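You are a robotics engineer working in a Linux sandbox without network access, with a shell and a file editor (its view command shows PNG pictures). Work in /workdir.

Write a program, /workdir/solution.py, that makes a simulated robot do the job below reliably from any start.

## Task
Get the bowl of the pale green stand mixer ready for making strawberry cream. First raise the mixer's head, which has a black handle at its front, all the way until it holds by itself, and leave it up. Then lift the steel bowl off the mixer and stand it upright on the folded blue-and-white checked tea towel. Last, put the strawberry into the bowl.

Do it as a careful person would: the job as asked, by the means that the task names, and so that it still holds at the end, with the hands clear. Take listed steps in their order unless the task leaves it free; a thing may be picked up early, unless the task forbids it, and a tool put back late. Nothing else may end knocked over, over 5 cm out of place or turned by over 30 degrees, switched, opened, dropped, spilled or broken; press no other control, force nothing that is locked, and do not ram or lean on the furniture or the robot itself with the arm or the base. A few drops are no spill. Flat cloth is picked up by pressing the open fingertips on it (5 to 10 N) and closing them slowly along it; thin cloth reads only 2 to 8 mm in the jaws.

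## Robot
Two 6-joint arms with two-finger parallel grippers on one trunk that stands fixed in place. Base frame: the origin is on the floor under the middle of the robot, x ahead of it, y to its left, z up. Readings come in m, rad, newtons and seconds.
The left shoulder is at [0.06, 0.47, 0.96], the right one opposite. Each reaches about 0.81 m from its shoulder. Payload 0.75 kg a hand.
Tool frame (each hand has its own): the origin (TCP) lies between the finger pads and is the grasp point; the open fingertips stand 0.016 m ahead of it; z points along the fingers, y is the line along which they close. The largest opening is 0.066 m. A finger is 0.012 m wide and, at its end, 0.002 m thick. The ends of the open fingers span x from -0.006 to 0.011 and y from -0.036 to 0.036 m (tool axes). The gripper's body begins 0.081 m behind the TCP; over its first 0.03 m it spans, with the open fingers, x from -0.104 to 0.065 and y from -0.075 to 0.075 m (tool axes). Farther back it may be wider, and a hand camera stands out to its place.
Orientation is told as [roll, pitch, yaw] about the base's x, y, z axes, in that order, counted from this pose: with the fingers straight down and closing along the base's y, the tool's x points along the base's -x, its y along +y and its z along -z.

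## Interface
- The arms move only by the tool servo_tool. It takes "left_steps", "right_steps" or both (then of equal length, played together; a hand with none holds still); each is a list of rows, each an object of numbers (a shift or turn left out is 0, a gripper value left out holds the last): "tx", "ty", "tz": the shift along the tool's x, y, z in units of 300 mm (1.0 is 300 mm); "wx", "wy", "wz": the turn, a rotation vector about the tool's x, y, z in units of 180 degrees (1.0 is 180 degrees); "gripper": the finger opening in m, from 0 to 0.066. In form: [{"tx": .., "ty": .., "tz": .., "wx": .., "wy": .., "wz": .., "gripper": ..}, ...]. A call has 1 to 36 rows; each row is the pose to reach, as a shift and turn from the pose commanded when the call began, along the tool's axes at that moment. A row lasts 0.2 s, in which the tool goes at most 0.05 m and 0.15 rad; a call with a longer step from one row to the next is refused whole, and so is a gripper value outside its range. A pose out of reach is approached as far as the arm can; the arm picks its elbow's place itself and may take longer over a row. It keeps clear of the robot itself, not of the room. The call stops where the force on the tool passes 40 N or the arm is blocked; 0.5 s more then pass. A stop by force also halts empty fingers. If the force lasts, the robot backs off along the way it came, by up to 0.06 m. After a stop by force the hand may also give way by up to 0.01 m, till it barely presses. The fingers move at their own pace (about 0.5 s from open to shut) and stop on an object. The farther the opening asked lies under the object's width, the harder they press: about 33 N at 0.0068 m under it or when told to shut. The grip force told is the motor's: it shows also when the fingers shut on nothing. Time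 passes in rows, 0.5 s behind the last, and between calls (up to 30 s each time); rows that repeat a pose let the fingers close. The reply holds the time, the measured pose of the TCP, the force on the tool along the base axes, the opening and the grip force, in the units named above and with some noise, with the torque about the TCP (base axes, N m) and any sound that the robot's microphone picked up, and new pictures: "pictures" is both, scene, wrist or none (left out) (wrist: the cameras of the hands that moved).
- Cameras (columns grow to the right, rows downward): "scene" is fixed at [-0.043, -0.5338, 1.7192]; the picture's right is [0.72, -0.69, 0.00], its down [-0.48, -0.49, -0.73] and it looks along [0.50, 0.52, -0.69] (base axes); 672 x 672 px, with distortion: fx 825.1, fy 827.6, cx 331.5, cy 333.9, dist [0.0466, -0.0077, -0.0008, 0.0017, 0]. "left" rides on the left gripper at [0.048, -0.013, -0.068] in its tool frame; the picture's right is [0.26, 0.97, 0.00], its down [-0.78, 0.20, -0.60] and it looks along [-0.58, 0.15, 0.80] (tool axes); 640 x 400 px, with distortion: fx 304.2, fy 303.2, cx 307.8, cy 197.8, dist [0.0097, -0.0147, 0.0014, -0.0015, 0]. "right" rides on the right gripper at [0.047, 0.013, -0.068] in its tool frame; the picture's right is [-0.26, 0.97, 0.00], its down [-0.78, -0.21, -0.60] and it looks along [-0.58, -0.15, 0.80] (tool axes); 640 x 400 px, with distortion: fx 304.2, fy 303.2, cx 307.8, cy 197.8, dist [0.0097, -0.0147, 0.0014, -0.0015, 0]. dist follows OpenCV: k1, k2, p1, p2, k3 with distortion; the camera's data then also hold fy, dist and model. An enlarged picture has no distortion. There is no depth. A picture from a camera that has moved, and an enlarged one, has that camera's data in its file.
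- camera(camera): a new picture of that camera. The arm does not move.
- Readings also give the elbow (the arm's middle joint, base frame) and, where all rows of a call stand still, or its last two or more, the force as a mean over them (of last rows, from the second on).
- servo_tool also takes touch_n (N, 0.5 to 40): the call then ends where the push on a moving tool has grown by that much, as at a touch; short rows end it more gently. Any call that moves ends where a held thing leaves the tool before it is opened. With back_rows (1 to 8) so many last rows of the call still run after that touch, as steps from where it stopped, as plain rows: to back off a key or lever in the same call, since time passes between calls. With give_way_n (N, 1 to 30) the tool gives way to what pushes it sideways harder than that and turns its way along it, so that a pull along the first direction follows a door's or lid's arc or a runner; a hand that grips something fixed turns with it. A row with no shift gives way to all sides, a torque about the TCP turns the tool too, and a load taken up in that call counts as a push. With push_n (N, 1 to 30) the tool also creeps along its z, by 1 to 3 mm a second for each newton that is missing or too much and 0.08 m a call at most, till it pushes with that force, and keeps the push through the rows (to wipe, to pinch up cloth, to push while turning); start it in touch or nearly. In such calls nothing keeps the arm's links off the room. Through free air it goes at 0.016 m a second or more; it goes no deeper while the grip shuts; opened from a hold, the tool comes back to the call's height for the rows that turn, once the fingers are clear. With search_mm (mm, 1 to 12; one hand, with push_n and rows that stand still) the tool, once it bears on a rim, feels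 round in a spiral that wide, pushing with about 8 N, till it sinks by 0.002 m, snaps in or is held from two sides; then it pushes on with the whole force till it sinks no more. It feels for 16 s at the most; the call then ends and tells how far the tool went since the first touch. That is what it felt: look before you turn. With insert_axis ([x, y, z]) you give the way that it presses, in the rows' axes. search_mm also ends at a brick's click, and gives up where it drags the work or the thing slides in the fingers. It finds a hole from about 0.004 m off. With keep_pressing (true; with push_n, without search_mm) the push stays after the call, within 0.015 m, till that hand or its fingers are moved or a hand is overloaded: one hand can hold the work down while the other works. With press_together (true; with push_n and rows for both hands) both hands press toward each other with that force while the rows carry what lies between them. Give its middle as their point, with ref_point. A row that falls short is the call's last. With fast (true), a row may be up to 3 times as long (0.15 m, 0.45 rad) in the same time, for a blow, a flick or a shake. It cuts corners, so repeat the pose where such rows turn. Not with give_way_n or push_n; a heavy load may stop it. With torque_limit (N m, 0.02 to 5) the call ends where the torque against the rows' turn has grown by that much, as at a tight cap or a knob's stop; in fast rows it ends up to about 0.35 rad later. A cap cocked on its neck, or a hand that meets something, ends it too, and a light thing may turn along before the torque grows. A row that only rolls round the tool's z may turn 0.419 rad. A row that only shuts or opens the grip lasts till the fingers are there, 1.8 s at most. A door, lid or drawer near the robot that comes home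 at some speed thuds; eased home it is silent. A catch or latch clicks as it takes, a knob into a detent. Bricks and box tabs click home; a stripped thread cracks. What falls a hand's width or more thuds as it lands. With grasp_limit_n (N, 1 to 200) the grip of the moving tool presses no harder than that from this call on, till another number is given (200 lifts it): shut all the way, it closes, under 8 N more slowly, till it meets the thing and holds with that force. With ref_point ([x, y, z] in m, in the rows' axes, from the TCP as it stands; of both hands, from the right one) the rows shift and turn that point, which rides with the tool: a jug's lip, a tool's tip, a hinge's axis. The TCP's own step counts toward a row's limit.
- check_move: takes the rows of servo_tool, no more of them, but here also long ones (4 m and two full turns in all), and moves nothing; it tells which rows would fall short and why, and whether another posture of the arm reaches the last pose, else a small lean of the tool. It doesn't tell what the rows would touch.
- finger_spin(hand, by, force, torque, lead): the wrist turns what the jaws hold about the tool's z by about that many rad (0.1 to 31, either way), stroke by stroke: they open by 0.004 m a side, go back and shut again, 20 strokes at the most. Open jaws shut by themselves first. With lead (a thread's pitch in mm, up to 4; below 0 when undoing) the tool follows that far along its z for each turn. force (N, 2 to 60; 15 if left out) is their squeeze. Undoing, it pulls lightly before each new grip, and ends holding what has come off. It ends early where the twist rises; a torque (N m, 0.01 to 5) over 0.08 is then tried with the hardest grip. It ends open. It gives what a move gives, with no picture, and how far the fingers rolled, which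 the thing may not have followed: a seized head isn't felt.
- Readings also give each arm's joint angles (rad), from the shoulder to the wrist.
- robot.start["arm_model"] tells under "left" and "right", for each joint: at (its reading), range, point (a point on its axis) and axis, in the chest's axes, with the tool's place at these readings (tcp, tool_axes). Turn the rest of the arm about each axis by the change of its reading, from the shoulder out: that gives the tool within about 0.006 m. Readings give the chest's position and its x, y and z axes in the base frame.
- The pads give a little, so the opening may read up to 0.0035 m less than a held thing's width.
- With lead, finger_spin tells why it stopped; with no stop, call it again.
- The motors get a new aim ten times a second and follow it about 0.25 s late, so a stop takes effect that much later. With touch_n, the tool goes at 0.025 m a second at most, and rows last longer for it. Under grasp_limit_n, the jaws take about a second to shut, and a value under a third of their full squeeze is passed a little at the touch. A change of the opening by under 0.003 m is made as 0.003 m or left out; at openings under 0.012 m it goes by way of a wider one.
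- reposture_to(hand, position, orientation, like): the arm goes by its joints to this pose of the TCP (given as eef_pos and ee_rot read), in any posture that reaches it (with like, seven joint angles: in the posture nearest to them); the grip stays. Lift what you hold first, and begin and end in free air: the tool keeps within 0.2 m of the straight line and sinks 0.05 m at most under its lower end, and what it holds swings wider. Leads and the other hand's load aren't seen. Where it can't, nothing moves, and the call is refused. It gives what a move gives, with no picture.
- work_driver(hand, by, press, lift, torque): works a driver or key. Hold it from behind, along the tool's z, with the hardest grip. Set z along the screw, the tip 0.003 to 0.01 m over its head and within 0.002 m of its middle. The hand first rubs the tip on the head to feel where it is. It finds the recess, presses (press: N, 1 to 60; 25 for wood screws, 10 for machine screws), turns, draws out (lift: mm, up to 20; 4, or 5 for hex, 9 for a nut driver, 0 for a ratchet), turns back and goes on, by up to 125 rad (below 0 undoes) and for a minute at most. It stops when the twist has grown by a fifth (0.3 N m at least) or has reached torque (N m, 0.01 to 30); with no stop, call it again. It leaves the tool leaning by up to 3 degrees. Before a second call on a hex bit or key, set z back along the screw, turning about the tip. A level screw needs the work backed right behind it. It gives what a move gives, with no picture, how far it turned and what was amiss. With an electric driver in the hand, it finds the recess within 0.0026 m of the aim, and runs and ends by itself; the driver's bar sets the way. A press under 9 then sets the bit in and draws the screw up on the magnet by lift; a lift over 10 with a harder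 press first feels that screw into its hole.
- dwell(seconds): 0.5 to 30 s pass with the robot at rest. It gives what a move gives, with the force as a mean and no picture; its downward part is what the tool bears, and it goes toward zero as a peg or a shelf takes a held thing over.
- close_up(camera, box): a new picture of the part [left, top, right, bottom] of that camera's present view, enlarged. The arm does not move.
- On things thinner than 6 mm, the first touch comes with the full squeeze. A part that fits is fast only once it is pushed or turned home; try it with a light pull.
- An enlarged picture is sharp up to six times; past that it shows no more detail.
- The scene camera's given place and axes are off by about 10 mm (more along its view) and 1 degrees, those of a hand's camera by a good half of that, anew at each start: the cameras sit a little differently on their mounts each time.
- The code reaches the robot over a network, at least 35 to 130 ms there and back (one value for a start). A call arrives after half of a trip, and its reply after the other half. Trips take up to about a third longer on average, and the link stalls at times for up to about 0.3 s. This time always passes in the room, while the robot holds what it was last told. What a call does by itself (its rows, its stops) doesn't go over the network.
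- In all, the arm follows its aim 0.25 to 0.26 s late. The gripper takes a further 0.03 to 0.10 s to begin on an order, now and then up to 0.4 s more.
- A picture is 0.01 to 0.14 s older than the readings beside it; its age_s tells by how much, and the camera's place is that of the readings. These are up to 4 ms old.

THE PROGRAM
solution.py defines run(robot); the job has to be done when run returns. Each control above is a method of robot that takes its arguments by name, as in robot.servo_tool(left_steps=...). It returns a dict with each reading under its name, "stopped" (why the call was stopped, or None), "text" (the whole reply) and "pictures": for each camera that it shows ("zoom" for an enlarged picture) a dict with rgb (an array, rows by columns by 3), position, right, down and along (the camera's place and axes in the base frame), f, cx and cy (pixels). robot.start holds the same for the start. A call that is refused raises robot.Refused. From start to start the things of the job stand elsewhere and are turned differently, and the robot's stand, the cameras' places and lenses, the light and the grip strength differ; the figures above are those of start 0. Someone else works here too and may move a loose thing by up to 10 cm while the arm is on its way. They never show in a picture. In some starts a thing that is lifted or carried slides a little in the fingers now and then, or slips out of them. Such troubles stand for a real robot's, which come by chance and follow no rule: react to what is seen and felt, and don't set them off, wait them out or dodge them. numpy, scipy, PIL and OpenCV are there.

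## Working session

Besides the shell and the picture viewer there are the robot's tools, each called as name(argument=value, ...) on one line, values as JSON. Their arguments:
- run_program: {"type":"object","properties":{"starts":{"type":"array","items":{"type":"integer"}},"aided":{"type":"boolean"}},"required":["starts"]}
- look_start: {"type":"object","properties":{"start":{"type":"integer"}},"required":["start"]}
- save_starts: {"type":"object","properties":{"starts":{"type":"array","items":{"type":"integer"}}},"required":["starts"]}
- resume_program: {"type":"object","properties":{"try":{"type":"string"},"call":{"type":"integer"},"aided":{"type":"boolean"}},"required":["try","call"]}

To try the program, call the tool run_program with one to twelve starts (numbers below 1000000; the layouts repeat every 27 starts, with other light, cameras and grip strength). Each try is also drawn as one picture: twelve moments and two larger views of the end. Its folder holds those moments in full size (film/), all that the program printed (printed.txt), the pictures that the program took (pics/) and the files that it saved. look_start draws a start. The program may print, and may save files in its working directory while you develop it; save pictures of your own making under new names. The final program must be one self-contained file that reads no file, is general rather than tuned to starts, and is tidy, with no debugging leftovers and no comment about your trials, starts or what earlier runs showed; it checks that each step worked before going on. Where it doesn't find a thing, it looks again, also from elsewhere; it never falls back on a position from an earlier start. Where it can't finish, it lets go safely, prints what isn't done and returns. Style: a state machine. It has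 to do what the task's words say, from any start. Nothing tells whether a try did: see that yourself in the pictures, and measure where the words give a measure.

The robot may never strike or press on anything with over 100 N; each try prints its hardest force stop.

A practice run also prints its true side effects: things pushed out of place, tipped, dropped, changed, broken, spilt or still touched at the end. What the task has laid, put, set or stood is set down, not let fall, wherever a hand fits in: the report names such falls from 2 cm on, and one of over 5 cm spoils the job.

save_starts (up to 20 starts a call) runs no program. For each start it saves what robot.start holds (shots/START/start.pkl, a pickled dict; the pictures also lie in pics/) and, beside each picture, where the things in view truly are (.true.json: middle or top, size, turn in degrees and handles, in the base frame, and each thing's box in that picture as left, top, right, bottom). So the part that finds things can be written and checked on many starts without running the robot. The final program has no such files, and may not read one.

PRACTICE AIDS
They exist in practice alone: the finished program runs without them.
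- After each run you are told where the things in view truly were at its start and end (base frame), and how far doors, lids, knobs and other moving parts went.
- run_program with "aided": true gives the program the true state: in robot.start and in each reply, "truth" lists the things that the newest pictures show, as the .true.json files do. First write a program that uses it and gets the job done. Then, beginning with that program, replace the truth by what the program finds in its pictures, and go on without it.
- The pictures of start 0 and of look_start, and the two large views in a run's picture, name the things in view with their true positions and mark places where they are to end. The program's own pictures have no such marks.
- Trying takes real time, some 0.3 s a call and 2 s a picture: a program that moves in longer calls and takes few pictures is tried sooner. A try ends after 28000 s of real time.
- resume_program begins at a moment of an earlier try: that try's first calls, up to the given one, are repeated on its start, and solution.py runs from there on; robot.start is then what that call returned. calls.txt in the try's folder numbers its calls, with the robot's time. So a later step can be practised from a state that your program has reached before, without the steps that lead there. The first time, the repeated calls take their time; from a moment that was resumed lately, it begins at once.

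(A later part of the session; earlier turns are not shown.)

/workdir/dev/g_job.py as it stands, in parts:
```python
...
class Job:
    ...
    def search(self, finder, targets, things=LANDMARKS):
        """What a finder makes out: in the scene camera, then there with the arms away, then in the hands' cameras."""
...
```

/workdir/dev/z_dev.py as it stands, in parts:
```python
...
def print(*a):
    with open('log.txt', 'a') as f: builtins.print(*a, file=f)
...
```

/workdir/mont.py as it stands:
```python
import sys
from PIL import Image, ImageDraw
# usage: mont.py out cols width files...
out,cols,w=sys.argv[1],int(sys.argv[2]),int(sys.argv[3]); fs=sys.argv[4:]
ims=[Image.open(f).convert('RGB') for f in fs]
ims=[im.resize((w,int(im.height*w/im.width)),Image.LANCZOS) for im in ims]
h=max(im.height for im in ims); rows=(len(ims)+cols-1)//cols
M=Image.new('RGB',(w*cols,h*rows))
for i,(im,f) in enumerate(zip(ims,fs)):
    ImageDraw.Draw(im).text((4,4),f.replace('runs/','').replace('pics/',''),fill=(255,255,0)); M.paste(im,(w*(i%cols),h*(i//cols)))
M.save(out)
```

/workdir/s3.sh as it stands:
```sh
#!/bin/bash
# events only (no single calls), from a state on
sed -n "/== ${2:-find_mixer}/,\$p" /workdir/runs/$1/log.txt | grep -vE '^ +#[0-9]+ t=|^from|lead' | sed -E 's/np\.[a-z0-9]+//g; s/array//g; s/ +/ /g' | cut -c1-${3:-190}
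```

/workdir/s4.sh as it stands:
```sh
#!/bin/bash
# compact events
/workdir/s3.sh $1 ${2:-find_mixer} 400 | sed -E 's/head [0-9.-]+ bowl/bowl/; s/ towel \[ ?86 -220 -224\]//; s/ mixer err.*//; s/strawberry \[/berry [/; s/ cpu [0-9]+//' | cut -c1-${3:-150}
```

```bash
cd /workdir; cat > hd.sh <<'EOF'
#!/bin/bash
sed -n '/== raise_head/,/== check_bowl/p' /workdir/runs/$1/log.txt | python3 -c "
import sys,re,numpy as np
for l in sys.stdin:
    m=re.search(r'#(\d+) .*rows=(\d+) F=\[(.*?)\] w=(\S+).* p \[(.*?)\] q \[(.*?)\]',l)
    if m:
        p=np.array(m.group(5).split(),float); s=re.search(r'in row (\d+)',l); print('#'+m.group(1),'n'+m.group(2),'r',round(np.hypot(p[0],p[2])),'y',int(p[1]),'a',round(np.degrees(np.arctan2(p[2],p[0]))-10.3,1),'w',m.group(4),'F',' '.join(str(round(float(x))) for x in m.group(3).split(',')),'STOP'+s.group(1) if s else '', 'q',*m.group(6).split()[1:3])
    elif l.startswith(('==','Trouble','* find','* let')): print(l[:40].strip())
"
EOF
chmod +x hd.sh; ./hd.sh 031_start11 | tail -38; echo; ./hd.sh 027_start11 | tail -22
```

```text
#25 n35 r 308 y -10 a 41.4 w 0.0109 F 2 1 3  q 0.59 0.98
#26 n36 r 307 y -9 a 43.3 w 0.0109 F 2 -2 3  q 0.64 0.89
#27 n1 r 308 y -9 a 43.4 w 0.0109 F 1 -2 1  q 0.64 0.89
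#28 n36 r 307 y -9 a 45.4 w 0.0106 F 0 -3 1  q 0.69 0.78
#29 n3 r 305 y -10 a 45.4 w 0.0106 F 4 0 4  q 0.7 0.79
#30 n36 r 306 y -11 a 47.3 w 0.0083 F -5 -4 0  q 0.74 0.67
#31 n21 r 306 y -9 a 47.5 w 0.0083 F 9 6 6  q 0.78 0.66
#32 n36 r 303 y -14 a 48.1 w 0.0083 F 8 19 3 STOP12 q 0.77 0.6
#33 n36 r 304 y -16 a 48.2 w 0.0083 F -13 -31 -6 STOP9 q 0.78 0.6
#34 n36 r 305 y -14 a 48.5 w 0.0083 F -6 -12 -3 STOP8 q 0.79 0.58
#35 n36 r 304 y -11 a 48.8 w 0.0083 F -24 -17 -12 STOP29 q 0.83 0.54
#36 n28 r 305 y -15 a 48.9 w 0.0083 F -2 -4 0 STOP12 q 0.81 0.55
#37 n33 r 304 y -15 a 49.0 w 0.0083 F -15 -32 -7 STOP5 q 0.81 0.54
* let go head 48.4 bowl [ 206   -1 -116]
#38 n2 r 304 y -15 a 49.0 w 0.0083 F 4 6 -6  q 0.82 0.54
#39 n3 r 307 y -15 a 49.1 w 0.0241 F 1 -2 -6  q 0.82 0.53
#40 n36 r 312 y -15 a 49.5 w 0.0248 F -1 -1 -2 STOP5 q 0.82 0.52
#41 n36 r 312 y -13 a 49.3 w 0.0241 F 15 14 9 STOP11 q 0.81 0.5
#42 n36 r 315 y -13 a 49.1 w 0.0251 F 4 5 4 STOP7 q 0.8 0.5
#43 n36 r 315 y -13 a 49.1 w 0.0248 F 9 9 7 STOP6 q 0.79 0.51
#44 n36 r 314 y -14 a 48.9 w 0.0248 F 8 7 6 STOP6 q 0.79 0.52
#45 n36 r 313 y -14 a 48.8 w 0.0251 F 6 6 5 STOP6 q 0.78 0.53
#46 n36 r 313 y -14 a 48.5 w 0.0248 F 8 6 6 STOP6 q 0.77 0.54
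#47 n36 r 312 y -13 a 48.5 w 0.0244 F 13 14 8 STOP5 q 0.77 0.55
#48 n36 r 315 y -15 a 48.3 w 0.0248 F 5 5 4 STOP8 q 0.76 0.54
#49 n36 r 316 y -15 a 48.2 w 0.0248 F 5 4 4 STOP5 q 0.75 0.55
#50 n36 r 315 y -15 a 48.1 w 0.0251 F 6 5 5 STOP5 q 0.75 0.55
#51 n36 r 316 y -16 a 48.0 w 0.0248 F 10 7 6 STOP8 q 0.74 0.55
#52 n36 r 316 y -16 a 47.6 w 0.0244 F 9 6 7 STOP8 q 0.73 0.56
#53 n36 r 322 y -18 a 47.4 w 0.0248 F 0 0 -11  q 0.69 0.68
#54 n36 r 331 y -21 a 46.3 w 0.0241 F 0 0 -7  q 0.64 0.8
#55 n36 r 336 y -21 a 44.9 w 0.0241 F 3 2 7  q 0.59 0.91
#56 n36 r 341 y -24 a 42.0 w 0.0241 F 5 3 8  q 0.53 1.07
#57 n13 r 369 y -32 a 36.7 w 0.0241 F 21 13 4  q 0.37 1.34
#58 n3 r 369 y -31 a 36.7 w 0.0657 F -2 -2 -2  q 0.37 1.34
== check_head call 58 cpu 5 head 50.0 bo
* find_head 49.3
== check_bowl call 59 cpu 6 head 50.0 bo

#26 n29 r 305 y -9 a 42.2 w 0.0083 F 2 -1 4  q 0.61 0.94
#27 n1 r 305 y -8 a 42.2 w 0.0083 F -19 -13 -11  q 0.61 0.94
#28 n3 r 306 y -8 a 42.3 w 0.0182 F -1 -2 0  q 0.61 0.94
#29 n24 r 308 y -11 a 40.5 w 0.0182 F 5 3 7  q 0.57 1.03
#30 n3 r 311 y -11 a 40.6 w 0.0109 F -2 0 5  q 0.57 1.03
#31 n16 r 310 y -11 a 41.6 w 0.0109 F -3 -2 4  q 0.59 0.97
#32 n16 r 308 y -10 a 42.6 w 0.0109 F -1 -1 4  q 0.62 0.93
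#33 n17 r 308 y -11 a 43.9 w 0.0109 F -10 -7 0  q 0.65 0.87
#34 n30 r 308 y -10 a 45.3 w 0.0109 F -1 -1 4  q 0.69 0.8
#35 n34 r 306 y -11 a 47.3 w 0.0109 F -3 0 3  q 0.76 0.68
#36 n36 r 306 y -10 a 48.4 w 0.0106 F -12 -8 -6 STOP26 q 0.8 0.6
* let go head 48.3 bowl [ 205    0 -116]
#37 n2 r 307 y -10 a 48.3 w 0.0106 F 18 11 0  q 0.8 0.6
#38 n3 r 308 y -10 a 48.4 w 0.0244 F 14 11 1  q 0.8 0.6
#39 n36 r 315 y -16 a 46.9 w 0.0248 F 11 11 8  q 0.71 0.73
#40 n36 r 330 y -17 a 44.9 w 0.0244 F -1 -1 -9  q 0.64 0.89
#41 n36 r 333 y -19 a 42.1 w 0.0244 F 4 4 8  q 0.56 1.04
#42 n11 r 366 y -29 a 36.4 w 0.0244 F 20 13 3  q 0.38 1.34
#43 n3 r 366 y -28 a 36.4 w 0.0657 F -2 -1 -2  q 0.38 1.34
== check_head call 43 cpu 4 head 48.8 bo
* find_head 48.1
== check_bowl call 44 cpu 5 head 48.8 bo
```

```bash
cd /workdir; ./s4.sh 031_start2 check_berry | sed -E 's/bowl \[.*foot [0-9.]+//' | head -30; ls runs/031_start2/fit* | tail -8 | xargs -n1 basename | paste -sd' '; python mont.py /tmp/a.png 2 760 runs/031_start11/fit_128* runs/031_start11/fit_116* $(ls runs/031_start2/fit_09[0-9]* | head -2)
```

```text
== check_berry call 81  berry [ 273 -214 -214]
 look#82 scene True head:162/168 handle:33/40 foot:18/34 rim:78/90 shift [-0.1 0.1 -0.2] [-0. -0. 0.] |z| 0.1
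* find_berry [ 271 -217 -215]
== grasp_berry call 82  berry [ 273 -214 -214]
* berry_grip left tilt 50 goal [ 91 -186 -172] 24 [-1.3 0.6 1.7 1.4 0.6 -1.9] [-0.8 0.6 1.1 0. 1. -0. ]
 look#84 left True head:21/21 handle:0/0 foot:2/23 rim:12/17 shift [-0.7 0.1 1. ] [ 0. 0.1 -0.1] |z| 0.4
* find_berry [ 277 -222 -215]
* find_berry [ 277 -223 -215]
== carry_berry call 88  berry [ 274 -211 -213]
 look#93 left True head:13/25 handle:0/0 foot:1/4 rim:33/37 shift [-2. 0.6 -0.5] [-0.4 0.2 -0.2] |z| 1.1
== release_berry call 96  berry [ 90 -182 -178]
* let go  berry [ 90 -182 -178]
== check_berry call 101  berry [ 91 -191 -191]
 look#105 left True head:0/0 handle:0/0 foot:6/10 rim:50/52 shift [ 0. 0.9 -0.4] [ 0.1 -0.1 -0. ] |z| 0.8
* find_berry [ 89 -191 -187]
== check_head call 107  berry [ 91 -191 -191]
 look#108 scene True rim:80/90 foot:17/34 shift [-0.4 -0.2 -0.3] [-0. -0. -0.] |z| 0.3
* find_head 50.0
== check_bowl call 108  berry [ 91 -191 -191]
 look#109 scene True head:161/168 handle:32/40 foot:18/34 shift [-0.1 -0.1 0.1] [-0. -0. 0.] |z| 0.1
* fit_bowl mid [ 91 -217 -141] foot [ 91 -217 -216] tilt 0.3
* find_towel None
== finish call 109  berry [ 91 -191 -191]
== report call 109  berry [ 91 -191 -191]
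Done.
fit_078.jpg fit_081.jpg fit_082.jpg fit_084.jpg fit_093.jpg fit_105.jpg fit_108.jpg fit_109.jpg
```

View /tmp/a.png

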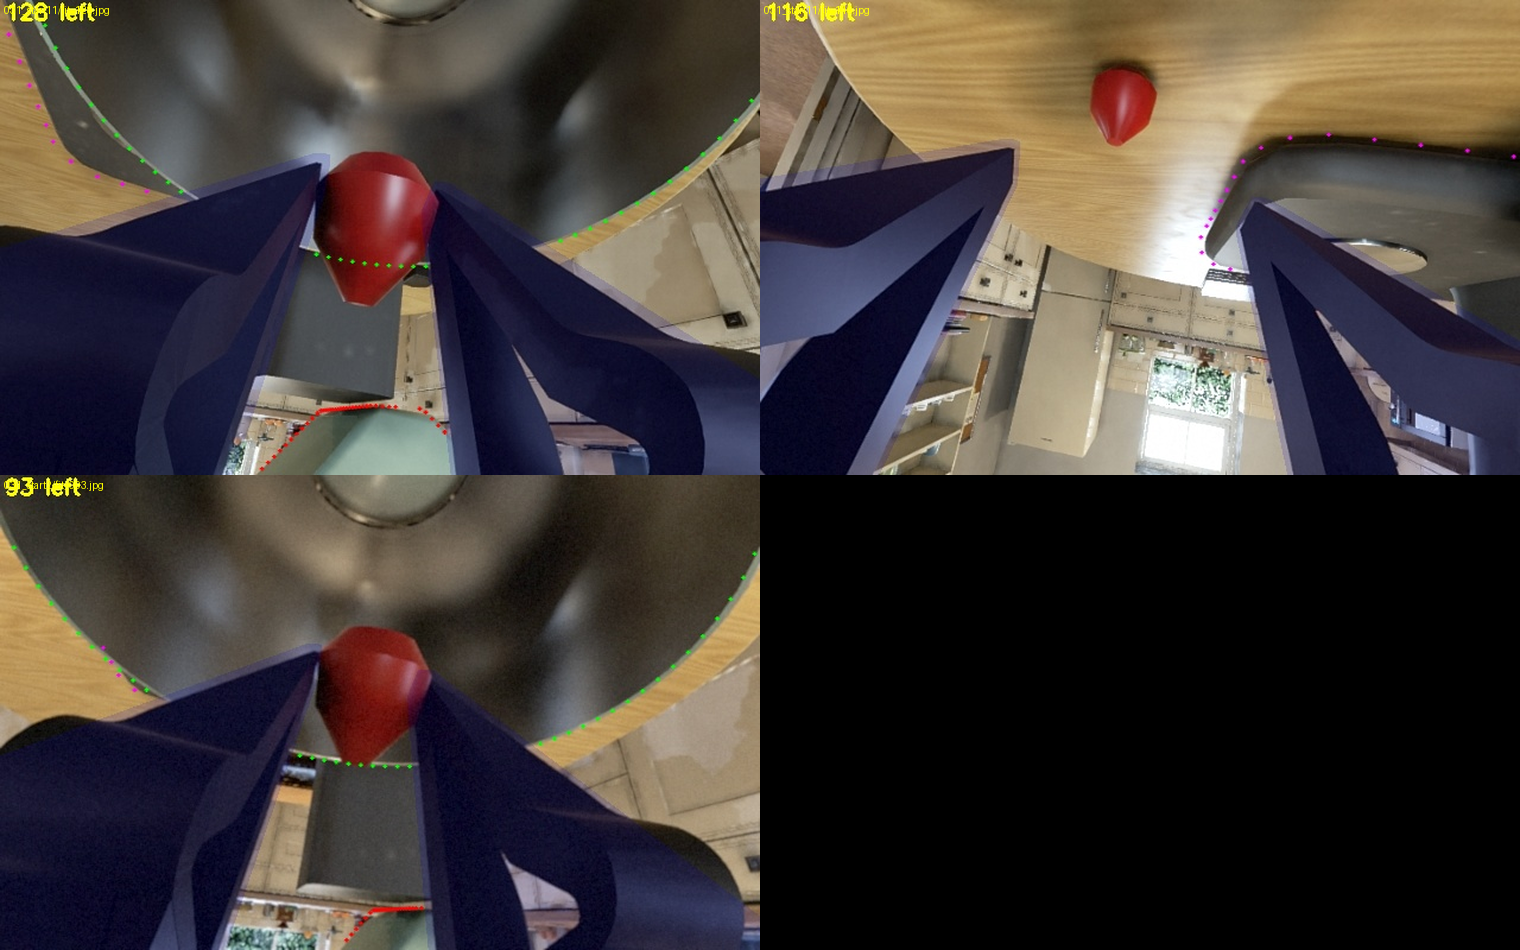

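```bash
cd /workdir/dev; wc -l *.py; cat build.sh; cat a_base.py b_shapes.py
```

```text
   142 a_base.py
     6 an10.py
    16 an5.py
    18 an5b.py
    28 an8.py
    15 an9.py
    52 b_shapes.py
   204 c_view.py
    12 col.py
   292 d_arm.py
    23 e1.py
    24 e2.py
    19 e3.py
    26 e4.py
    22 e5.py
   267 e_world.py
     9 ed.py
   377 f_plan.py
    90 fit2.py
    39 fit3.py
    52 fit_head.py
   504 g_job.py
    22 geo.py
    14 grid.py
    82 kin.py
    22 ov.py
    15 p1.py
     9 p2.py
    17 p3.py
    17 p4.py
    14 p5.py
     9 p6.py
    20 p7.py
    19 t1.py
     4 t10.py
    10 t2.py
    10 t3.py
    14 t4.py
     6 t5.py
     7 t6.py
    12 t7.py
    15 t8.py
    14 t9.py
    30 util.py
    42 vis.py
     1 x0.py
    14 x1.py
    19 x2.py
    11 x3.py
    29 x4.py
    30 x5.py
    14 x6.py
    15 x7.py
     6 x8.py
    25 x9.py
   126 z_dev.py
  2951 total
#!/bin/bash
# build.sh [final] | build.sh dev [extra.py] [state.pkl first_state]
cd /workdir/dev
cat a_base.py b_shapes.py c_view.py d_arm.py e_world.py f_plan.py g_job.py > ../solution.py
if [ "$1" = dev ]; then cat z_dev.py >> ../solution.py; [ -n "$2" ] && [ "$2" != - ] && cat $2 >> ../solution.py
 if [ -n "$3" ]; then echo "RESUME='$(base64 -w0 $3)'; FIRST='$4'" >> ../solution.py; fi; fi
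python -m py_compile ../solution.py
import contextlib
import copy
import itertools

import cv2
import numpy as np
from scipy.spatial import ConvexHull
from scipy.spatial.transform import Rotation

# ---------------------------------------------------------------- geometry

UP = np.array([0.0, 0.0, 1.0])
FLAT = np.array([1.0, 1.0, 0.0])
DEG = np.pi / 180
norm, inv = np.linalg.norm, np.linalg.inv


def unit(v):
    return np.asarray(v, float) / norm(v)


def turn(vector):
    """Rotation matrix of a rotation vector."""
    return cv2.Rodrigues(np.asarray(vector, float))[0]


def turn_vector(matrix):
    return cv2.Rodrigues(np.ascontiguousarray(matrix))[0].ravel()


def about_y(a):
    return np.array([[np.cos(a), 0, np.sin(a)], [0, 1, 0], [-np.sin(a), 0, np.cos(a)]])


def about_z(a):
    return np.array([[np.cos(a), -np.sin(a), 0], [np.sin(a), np.cos(a), 0], [0, 0, 1]])


def heading(a):
    return np.array([np.cos(a), np.sin(a), 0.0])


def azimuth(v):
    return np.arctan2(v[1], v[0])


def tool_axes(pointing, closing):
    """Tool orientation with the fingers along `pointing`, closing as near `closing` as possible."""
    z = unit(pointing)
    y = unit(closing - z * (z @ closing))
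    return np.column_stack([np.cross(y, z), y, z])


def pose(position=(0, 0, 0), axes=np.eye(3)):
    matrix = np.eye(4)
    matrix[:3, :3], matrix[:3, 3] = axes, position
    return matrix


def placed(matrix, points):
    return np.asarray(points) @ matrix[:3, :3].T + matrix[:3, 3]


def shifted(matrix, shift):
    return pose(matrix[:3, 3] + shift, matrix[:3, :3])


def nudged(matrix, x):
    """A pose shifted by x[:3] and turned by x[3:] about its own origin."""
    return pose(matrix[:3, 3] + x[:3], turn(x[3:]) @ matrix[:3, :3])


def gap(a, b):
    """The nudge that takes pose a to pose b."""
    return np.r_[b[:3, 3] - a[:3, 3], turn_vector(b[:3, :3] @ a[:3, :3].T)]


def mirrored(points):
    return np.vstack([points, np.array(points) * [1, -1, 1]])


def ring(radius, z, count=32):
    return np.array([heading(a) * radius + UP * z for a in np.arange(count) * 2 * np.pi / count])


def lattice(xs, ys, zs, pitch):
    ticks = [np.linspace(a, b, int(np.ceil((b - a) / pitch)) + 1) for a, b in (xs, ys, zs)]
    return np.array(np.meshgrid(*ticks)).reshape(3, -1).T


class Solid:
    """The convex hull of some points."""

    def __init__(self, points):
        self.points = np.asarray(points, float)
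        self.hull = ConvexHull(self.points)
        self.planes = np.unique(self.hull.equations.round(6), axis=0)

    def distance(self, points):
        """A lower bound of each point's distance; negative inside."""
        return (points @ self.planes[:, :3].T + self.planes[:, 3]).max(-1)

    def hides(self, eye, points, margin=0.0):
        """Whether the solid, grown by margin, lies between the eye and each point."""
        start = self.planes[:, :3] @ eye + self.planes[:, 3] - margin
        slope = (points - eye) @ self.planes[:, :3].T
        t = -start / np.where(np.abs(slope) < 1e-9, 1e-9, slope)
        enter = np.where(slope < 0, t, 0).max(1)
        leave = np.where(slope >= 0, t, 1).min(1)
        return enter < leave

    def outline(self, eye, pitch):
        """Points of the silhouette, with its direction and the outward normal at each."""
        faces = self.hull.equations
        seen = faces[:, :3] @ eye + faces[:, 3] > 0
        rows = []
        for face, corner in zip(*np.nonzero(seen[:, None] & ~seen[self.hull.neighbors])):
            a, b = self.points[np.delete(self.hull.simplices[face], corner)]
            outward = faces[face, :3] + faces[self.hull.neighbors[face, corner], :3]
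            count = max(1, round(norm(b - a) / pitch))
            rows += [(a + (b - a) * (k + 0.5) / count, unit(b - a), outward) for k in range(count)]
        return np.array(rows).reshape(-1, 3, 3)


def tube_outline(path, radius, eye, pitch):
    """Like Solid.outline, for a round rod bent along a path."""
    rows = []
    for a, b in zip(path[:-1], path[1:]):
        count = max(1, round(norm(b - a) / pitch))
        for k in range(count):
            middle = a + (b - a) * (k + 0.5) / count
            across = unit(np.cross(b - a, middle - eye))
            rows += [(middle + s * radius * across, unit(b - a), s * across) for s in (1, -1)]
    return np.array(rows)


def circle_outline(middle, radius):
    """Like Solid.outline, for a circle round the z axis of a pose."""
    outward = ring(1.0, 0.0, 90) @ middle[:3, :3].T
    return np.stack([middle[:3, 3] + radius * outward, np.cross(middle[:3, 2], outward), outward], 1)


# ---------------------------------------------------------------- shapes (m)
# All work is laid out in the mixer's frame: origin on the head's hinge, x toward the handle, z up.

HEAD = mirrored([
    (-0.0307, 0.046, 0.028), (-0.026, 0.0523, 0.029), (-0.0334, 0.0584, 0.1), (-0.0335, 0.042, 0.114),
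    (0.001, 0.0544, -0.003), (0.005, 0.0622, 0.0006), (-0.005, 0.0625, 0.109), (-0.021, 0.0565, 0.1156),
    (0.225, 0.0543, 0.116), (0.219, 0.062, 0.111), (0.25, 0.0555, -0.0037), (0.251, 0.0639, 0.002),
    (0.2665, 0.059, 0.075), (0.269, 0.04, -0.0032), (0.2703, 0.0562, 0.0033), (0.2744, 0.0488, 0.0768)])
HANDLE = np.array([(x, y, 0.056) for x, y in (
    (0.277, -0.034), (0.293, -0.034), (0.299, -0.0315), (0.3015, -0.0255),
    (0.3015, 0.0255), (0.299, 0.0315), (0.293, 0.034), (0.277, 0.034))])
HANDLE_RADIUS = 0.005
HEAD_TRAVEL = 50 * DEG
BEATER = mirrored([(x, y, z) for x in (0.2, 0.21)
                   for y, z in ((0.026, -0.17), (0.055, -0.125), (0.06, -0.065), (0.01, -0.04))])
HUB = np.vstack([ring(0.048, z, 12) for z in (0, -0.024)]) + [0.205, 0, 0]
COLUMN = mirrored([(x, 0.055, z) for x in (-0.035, 0.08) for z in (-0.2, 0)])
FOOT = mirrored([(x, y - inset, z) for z, inset in ((-0.233, 0.006), (-0.215, 0), (-0.197, 0.011))
                 for x, y in ((-0.038 + inset, 0.095), (-0.008, 0.124), (0.282, 0.124), (0.312 - inset, 0.095))])
TABLE = -0.233
USUAL_TABLE_HEIGHT = 0.75
ROUND_MIXER = np.array([(0.3, -0.22, TABLE), (0.45, 0, TABLE), (0.05, -0.25, TABLE), (0.25, 0.25, TABLE)])

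# The bowl is placed by the middle of its rim; its wall is given as (radius, height).
SEAT = np.array([0.205, 0.0, -0.042])
BOWL_WALL = np.array([(0.1, 0), (0.0985, -0.045), (0.09, -0.085), (0.072, -0.117), (0.047, -0.14), (0, -0.14)])
BOWL = np.vstack([ring(r, z, 20) for r, z in BOWL_WALL[:-1]] + [ring(0.055, -0.15, 12)])
BOWL_HANDLE = np.array([(0, y, z) for y in (0.11, 0.125, 0.137) for z in (-0.015, -0.05, -0.085)])
BOWL_RADIUS, BOWL_HEIGHT, BOWL_DEPTH = 0.0985, 0.15, 0.14
TOWEL_SIDE, TOWEL_HEIGHT = 0.158, 0.017
TOWEL = lattice((-TOWEL_SIDE / 2, TOWEL_SIDE / 2), (-TOWEL_SIDE / 2, TOWEL_SIDE / 2), (0.005, 0.01), 1)
BERRY_RADIUS, BERRY_HEIGHT = 0.017, 0.036

# The hand in its tool frame: rail, both cameras and the wrist motor; then one shut finger, and its outline.
HAND_BOXES = (((-0.019, 0.019), (-0.075, 0.075), (-0.095, -0.07)), ((0.041, 0.064), (-0.024, 0.024), (-0.09, -0.068)),
              ((-0.112, -0.036), (-0.021, 0.021), (-0.133, -0.095)), ((-0.036, 0.02), (-0.025, 0.025), (-0.22, -0.095)))
HAND_BODY, FINE_HAND_BODY = (np.vstack([lattice(*box, pitch) for box in HAND_BOXES]) for pitch in (0.026, 0.013))
FINGER = np.array([(x, y, z) for z, xs, ys in (
    (0.016, (-0.003, 0.009), (0, 0.002)), (0, (-0.009, 0.013), (0.0015, 0.009)),
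    (-0.015, (-0.015, 0.016), (0.003, 0.016)), (-0.03, (-0.022, 0.02), (0.0045, 0.023)),
    (-0.045, (-0.027, 0.028), (0.006, 0.026)), (-0.06, (-0.02, 0.02), (0.007, 0.026))) for x in xs for y in ys])
FINGER_WEDGE = np.array([
    (-0.0013, 0, 0.016), (0.0084, 0, 0.016), (-0.003, 0.002, 0.016), (0.0084, 0.0016, 0.016),
    (-0.0279, 0.0069, -0.06), (0.025, 0.0302, -0.06), (-0.0142, 0.0369, -0.06), (0.0234, 0.0346, -0.06)])
OPEN = 0.066


def fingers(opening, shape=FINGER):
    """The two fingers' points, one row of them for each finger."""
    return mirrored(shape + [0, opening / 2, 0]).reshape(2, -1, 3)
```

```bash
cd /workdir/dev; cat d_arm.py
```

```text
# ---------------------------------------------------------------- the arms

UPPER_ARM, FOREARM, HAND_LENGTH, ELBOW_OFFSET = 0.3059, 0.3, 0.2, 0.196
JOINT_LOW = np.array([-2.93, -1.7, 0.4, -2.93, -1.72, -2.93])
JOINT_HIGH = np.array([2.93, 1.12, 2.98, 2.93, 2.08, 2.93])
STRAIGHT_ELBOW, STRAIGHT_ELBOW_LADEN = 1.1, 1.55
SOFTNESS = np.array([1, 1, 1, 2, 2, 2])
MOST_SAG = np.array([0.02, 0.035, 0.025, 0.03, 0.03, 0.03])
BOWL_LOAD = np.array([0.03, 0.03, 0.018, 0.06, 0.06, 0.33])
LOAD_DOUBT = np.array([0.006, 0.012, 0.008, 0.015, 0.015, 0.015])
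PAUSE_ROWS = 1.5
LINK_RADIUS = 0.035


class Trouble(Exception):
    """A step did not work out."""


def linkage(q):
    """Elbow, wrist and tool pose for six joint angles, counted from the shoulder."""
    swivel = about_z(q[0])
    forearm = swivel @ about_y(q[1] + q[2])
    elbow = swivel @ about_y(q[1] + ELBOW_OFFSET)[:, 2] * UPPER_ARM
    wrist = elbow + forearm[:, 2] * FOREARM
    axes = forearm @ about_z(q[3]) @ about_y(q[4]) @ about_z(q[5])
    return elbow, wrist, pose(wrist + axes[:, 2] * HAND_LENGTH, axes)


def postures(tool):
    """The joint angles that put the tool at a pose counted from the shoulder."""
    wrist = tool[:3, 3] - tool[:3, 2] * HAND_LENGTH
    cosine = (wrist @ wrist - UPPER_ARM ** 2 - FOREARM ** 2) / (2 * UPPER_ARM * FOREARM)
    if abs(cosine) > 1:
        return []
    bend = np.arccos(cosine)
    lean = np.arctan2(norm(wrist[:2]), wrist[2]) - np.arctan2(FOREARM * np.sin(bend), UPPER_ARM + FOREARM * cosine)
    m = (about_z(azimuth(wrist)) @ about_y(lean + bend)).T @ tool[:3, :3]
    options = [np.array([azimuth(wrist), lean - ELBOW_OFFSET, bend + ELBOW_OFFSET, azimuth(s * m[:, 2]),
                         s * np.arccos(np.clip(m[2, 2], -1, 1)), np.arctan2(s * m[2, 1], -s * m[2, 0])])
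               for s in (1, -1)]
    return [q for q in options if (q > JOINT_LOW).all() and (q < JOINT_HIGH).all()]


def nearest_posture(tool, q):
    return min(postures(tool), key=lambda option: np.abs(option - q).sum(), default=None)


def joint_steps(a, b, pitch):
    """Joint angles on the straight way from a to b, without a."""
    return list(np.linspace(a, b, int(np.abs(b - a).max() / pitch) + 2)[1:])


def droop(q):
    """How far each motor's aim lies from its joint when the empty arm rests."""
    return np.array([0, 0.0126 - 0.07 * norm(linkage(q)[1][:2]), 0.003, 0, -0.006, 0])


def in_strokes(path, straight, hold_tip):
    """A path in which a nearly straight arm turns shoulder and elbow only both up or both down.

    Turning against each other, their friction would read as a collision. The wrist keeps the hand's
    orientation through the strokes, or with hold_tip its place.
    """
    def bent_to(q, pair):
        wrist, tool = linkage(np.r_[q[0], pair, q[3:]])[1], linkage(q)[2]
        axes = tool[:3, :3]
        if hold_tip:
            axes = turn(np.cross(axes[:, 2], unit(tool[:3, 3] - wrist))) @ axes
        posture = nearest_posture(pose(wrist + axes[:, 2] * HAND_LENGTH, axes), q)
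        return posture if posture is not None and np.abs(posture - q).max() < 0.3 else np.r_[q[0], pair, q[3:]]

    fine = [q for a, b in zip(path, path[1:]) for q in joint_steps(a, b, 0.015)]
    result, last = [path[0]], path[0]
    for k, q in enumerate(fine, 1):
        if q[2] > straight:
            result.append(q)
        elif k == len(fine) or (np.abs(q - last) > [0.06, 0.03, 0.05, 0.15, 0.15, 0.15]).any():
            pair = result[-1][1:3]
            rising, sinking = (q[1:3] - pair).min() < -0.007, (q[1:3] - pair).max() > 0.007
            if rising:
                pair = np.minimum(q[1:3], pair - 0.005)
                result.append(bent_to((last + q) / 2 if sinking else q, pair))
            if sinking or not rising:
                result.append(bent_to(q, np.maximum(q[1:3], pair + 0.005) if sinking else pair))
        else:
            continue
        last = q
    return result


class Arm:
    """One arm. Joint angles are the true ones and poses lie in the mixer's frame, as far as both are known."""

    def __init__(self, robot, side, estimate):
        self.robot, self.side, self.estimate = robot, side, estimate
        self.shoulder = np.add(robot.start["chest position"], robot.start["arm_model"][side]["point"][1])
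        self.signs = np.array([-1, 1, 1, -1, 1, -1]) if side == "left" else np.ones(6)
        self.read(robot.start)
        self.rest = self.reading.copy()
        self.mount = inv(pose(self.shoulder) @ linkage(self.reading)[2]) @ camera_pose(robot.start["pictures"][side])
        self.calibrated = self.oriented = False
        self.aim = self.reading + droop(self.reading)
        self.sag, self.load, self.burden = np.zeros(6), np.zeros(6), None
        self.straight, self.least_opening = STRAIGHT_ELBOW, 0.0

    def read(self, reply):
        self.reading = np.delete(reply[self.side + "_joint angles"], 2) * self.signs
        self.opening, self.force = reply[self.side + "_width"], np.array(reply[self.side + "_wrist_force"])

    @property
    def joints(self):
        return self.reading + self.estimate[self.side]

    @property
    def root(self):
        return self.estimate.base @ pose(self.shoulder)

    @property
    def tool(self):
        return self.tool_at(self.joints)

    def tool_at(self, q):
        return self.root @ linkage(q)[2]

    def parts(self, q):
        """The tool pose and the centre line of the links."""
        elbow, wrist, tool = linkage(q)
        line = np.vstack([np.linspace(0.5 * elbow, elbow, 4), np.linspace(elbow, wrist, 8)[1:]])
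        return self.root @ tool, placed(self.root, line)

    def silhouettes(self):
        """Point sets whose hulls cover the arm."""
        tool, line = self.parts(self.joints)
        box = lattice(*[(-LINK_RADIUS, LINK_RADIUS)] * 3, 1)
        return [np.vstack([line[a] + box, line[b] + box]) for a, b in ((0, 3), (3, -1))] + [
            placed(tool, HAND_BODY), placed(tool, fingers(self.opening).reshape(-1, 3))]

    def postures(self, tool):
        return postures(inv(self.root) @ tool)

    def trace(self, tools, q):
        """Joint angles for a run of nearby poses, going on from q; None if the arm cannot follow them."""
        path = []
        for tool in tools:
            nearest = nearest_posture(inv(self.root) @ tool, q)
            if nearest is None or np.abs(nearest - q).max() > 0.9:
                return None
            path.append(nearest)
            q = nearest
        return path

    def call(self, control, **arguments):
        try:
            reply = control(**arguments)
        except self.robot.Refused as refusal:
            raise Trouble(f"the {self.side} arm refused a move ({refusal})")
        self.read(reply)
        if reply["stopped"]:
            self.aim = self.reading.copy()
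        if self.opening < self.least_opening:
            self.least_opening = 0.0
            raise Trouble(f"the {self.side} hand lost its hold")
        return reply

    def command(self, rows, **options):
        return self.call(self.robot.servo_tool, **{self.side + "_steps": rows}, **options)

    def skip_to(self, aim):
        """Goes to a nearby aim by the joints, which also leads through a straight wrist."""
        self.aim, tool = aim, pose(self.shoulder) @ linkage(aim)[2]
        self.call(self.robot.reposture_to, hand=self.side, position=tool[:3, 3].tolist(),
                  orientation=Rotation.from_matrix(tool[:3, :3] * [-1, 1, -1]).as_euler("xyz").tolist(),
                  like=np.insert(aim * self.signs, 2, 0.0).tolist())

    def resting_aim(self, q):
        return q + droop(q) + self.sag + self.load

    def dead_band(self, q):
        """How much more or less a motor has to be asked for before its joint slides."""
        shoulder = 0.004 + 0.034 * norm(linkage(q)[1][:2]) + 0.2 * min(abs(self.load[1]), 0.04)
        return np.array([0.003, shoulder, 0.008, 0.003, 0.005, 0.003])

    def aims_for(self, path):
        """Motor aims for a path of readings, each joint led through its dead band, and each joint's last way.

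        An aim is repeated where the arm should pause: at the end of a stroke, and at the very end.
        """
        turning_point, band = self.reading, self.dead_band(self.reading)
        slack = np.clip(self.aim - self.resting_aim(self.reading), -band, band)
        way, aims = np.zeros(6), [self.aim]
        for last, goal in zip(path, path[1:]):
            for q in joint_steps(last, goal, 0.02):
                moving = (np.abs(q - turning_point) > 0.0025) | ((q - turning_point) * way > 0)
                way, before = np.where(moving, np.sign(q - turning_point), way), way
                turning_point = np.where(moving, q, turning_point)
                if q[2] < self.straight and moving[1] != moving[2]:
                    way[1:3] = way[1] if moving[1] else way[2]
                if q[2] < self.straight and way[1] * before[1] < 0:
                    aims.append(aims[-1])
                aim = self.resting_aim(q) + np.where(way == 0, slack, self.dead_band(q) * way)
                aims += joint_steps(aims[-1], aim, 0.005)
        return aims + aims[-1:], way

    def follow(self, aims, pace):
        """Plays motor aims as rows of servo_tool; False if the move was stopped or fell short."""
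        tools = [linkage(aim)[2] for aim in aims]
        steps = np.array([np.r_[norm(gap(a, b).reshape(2, 3), axis=1) / [0.036, 0.11], np.abs(q - p) / 0.14].max()
                          for a, b, p, q in zip(tools, tools[1:], aims, aims[1:])])
        paces = [min(pace, 0.4) if aim[2] < self.straight else pace for aim in aims[1:]]
        length = np.cumsum(np.r_[0, np.where(steps < 1e-7, PAUSE_ROWS, steps / paces)])
        marks = np.searchsorted(length, np.linspace(0, length[-1], int(length[-1]) + 2)[1:])
        origin = tools[0]
        for first in range(0, len(marks), 36):
            part = marks[first:first + 36]
            rows = [gap(pose(), inv(origin) @ tools[mark]) / np.repeat([0.3, np.pi], 3) for mark in part]
            self.aim, origin = aims[part[-1]], tools[part[-1]]
            reply = self.command([dict(zip(("tx", "ty", "tz", "wx", "wy", "wz"), row.tolist())) for row in rows])
            if reply["stopped"]:
                return False
            if "out of reach" in reply["text"]:
                reached = linkage(self.resting_aim(self.reading))[2]
                done = first + np.argmin([norm(gap(reached, tools[mark])) for mark in part])
                self.skip_to(aims[marks[min(done + 3, len(marks) - 1)]])
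                return False
        return True

    def play(self, path, pace=1.0, loaded=False, hold_tip=False):
        """Moves through a list of joint angles and notes the sag, or the load; False if the move was stopped."""
        readings = [self.reading] + [q - self.estimate[self.side] for q in path]
        if self.burden is not None:
            usual = self.usual_load()
            self.load = np.clip(self.load, usual - LOAD_DOUBT, usual + LOAD_DOUBT)
        aims, way = self.aims_for(in_strokes(readings, self.straight, hold_tip))
        if not self.follow(aims, pace):
            return False
        lead, band = self.aim - self.resting_aim(self.reading), self.dead_band(self.reading)
        if np.abs(lead).max() > 0.15:
            other = nearest_posture(linkage(self.aim)[2], self.reading)
            self.aim = self.aim if other is None else other
            return True
        surplus = lead - np.where(way == 0, np.clip(lead, -band, band), band * way)
        if loaded or self.burden is not None:
            self.load = self.load + surplus
        else:
            self.sag = np.clip(self.sag + surplus, -MOST_SAG, MOST_SAG)
        return True

    def rates(self, direction, point=(0, 0, 0)):
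        """How fast each joint carries a point of the hand in a direction."""
        return np.array([(placed(self.tool_at(self.joints + d), point) - placed(self.tool, point)) @ direction
                         for d in np.eye(6) * 1e-4]) * 1e4

    def usual_load(self):
        return BOWL_LOAD * self.rates(UP, self.burden)

    def take_up(self, burden):
        """Bears the bowl's weight, which hangs at that point of the tool frame."""
        self.burden, self.straight = burden, STRAIGHT_ELBOW_LADEN
        self.load = self.usual_load()

    def put_down(self):
        self.burden, self.load = None, np.zeros(6)

    def direct_load(self, direction, most):
        """Turns the lead that bears a load into one that presses in that direction only, and no longer than most."""
        rates = self.rates(direction)
        length = min(rates @ self.load, most - rates @ (self.sag + droop(self.reading)))
        self.load = SOFTNESS * rates * length / (rates @ (SOFTNESS * rates))

    @property
    def stretching_force(self):
        """The part of the force reading that points away from the shoulder."""
        return self.force @ unit(linkage(self.reading)[1])

    def unload(self):
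        """Stops bearing on what the hand holds."""
        if self.load.any():
            self.put_down()
            self.follow(list(np.linspace(self.aim, self.resting_aim(self.reading), 12)), 0.4)

    def open(self, opening=OPEN):
        self.least_opening = 0.0
        self.command([{"gripper": opening}] * 3)

    def grasp(self, least, most, force=200):
        """Shuts the fingers; True if they stop between these openings. From then on a slip is noticed."""
        self.command([{"gripper": 0.0}] * (3 if force > 10 else 9), grasp_limit_n=force)
        held = least < self.opening < most
        self.least_opening = least * held
        return held
```

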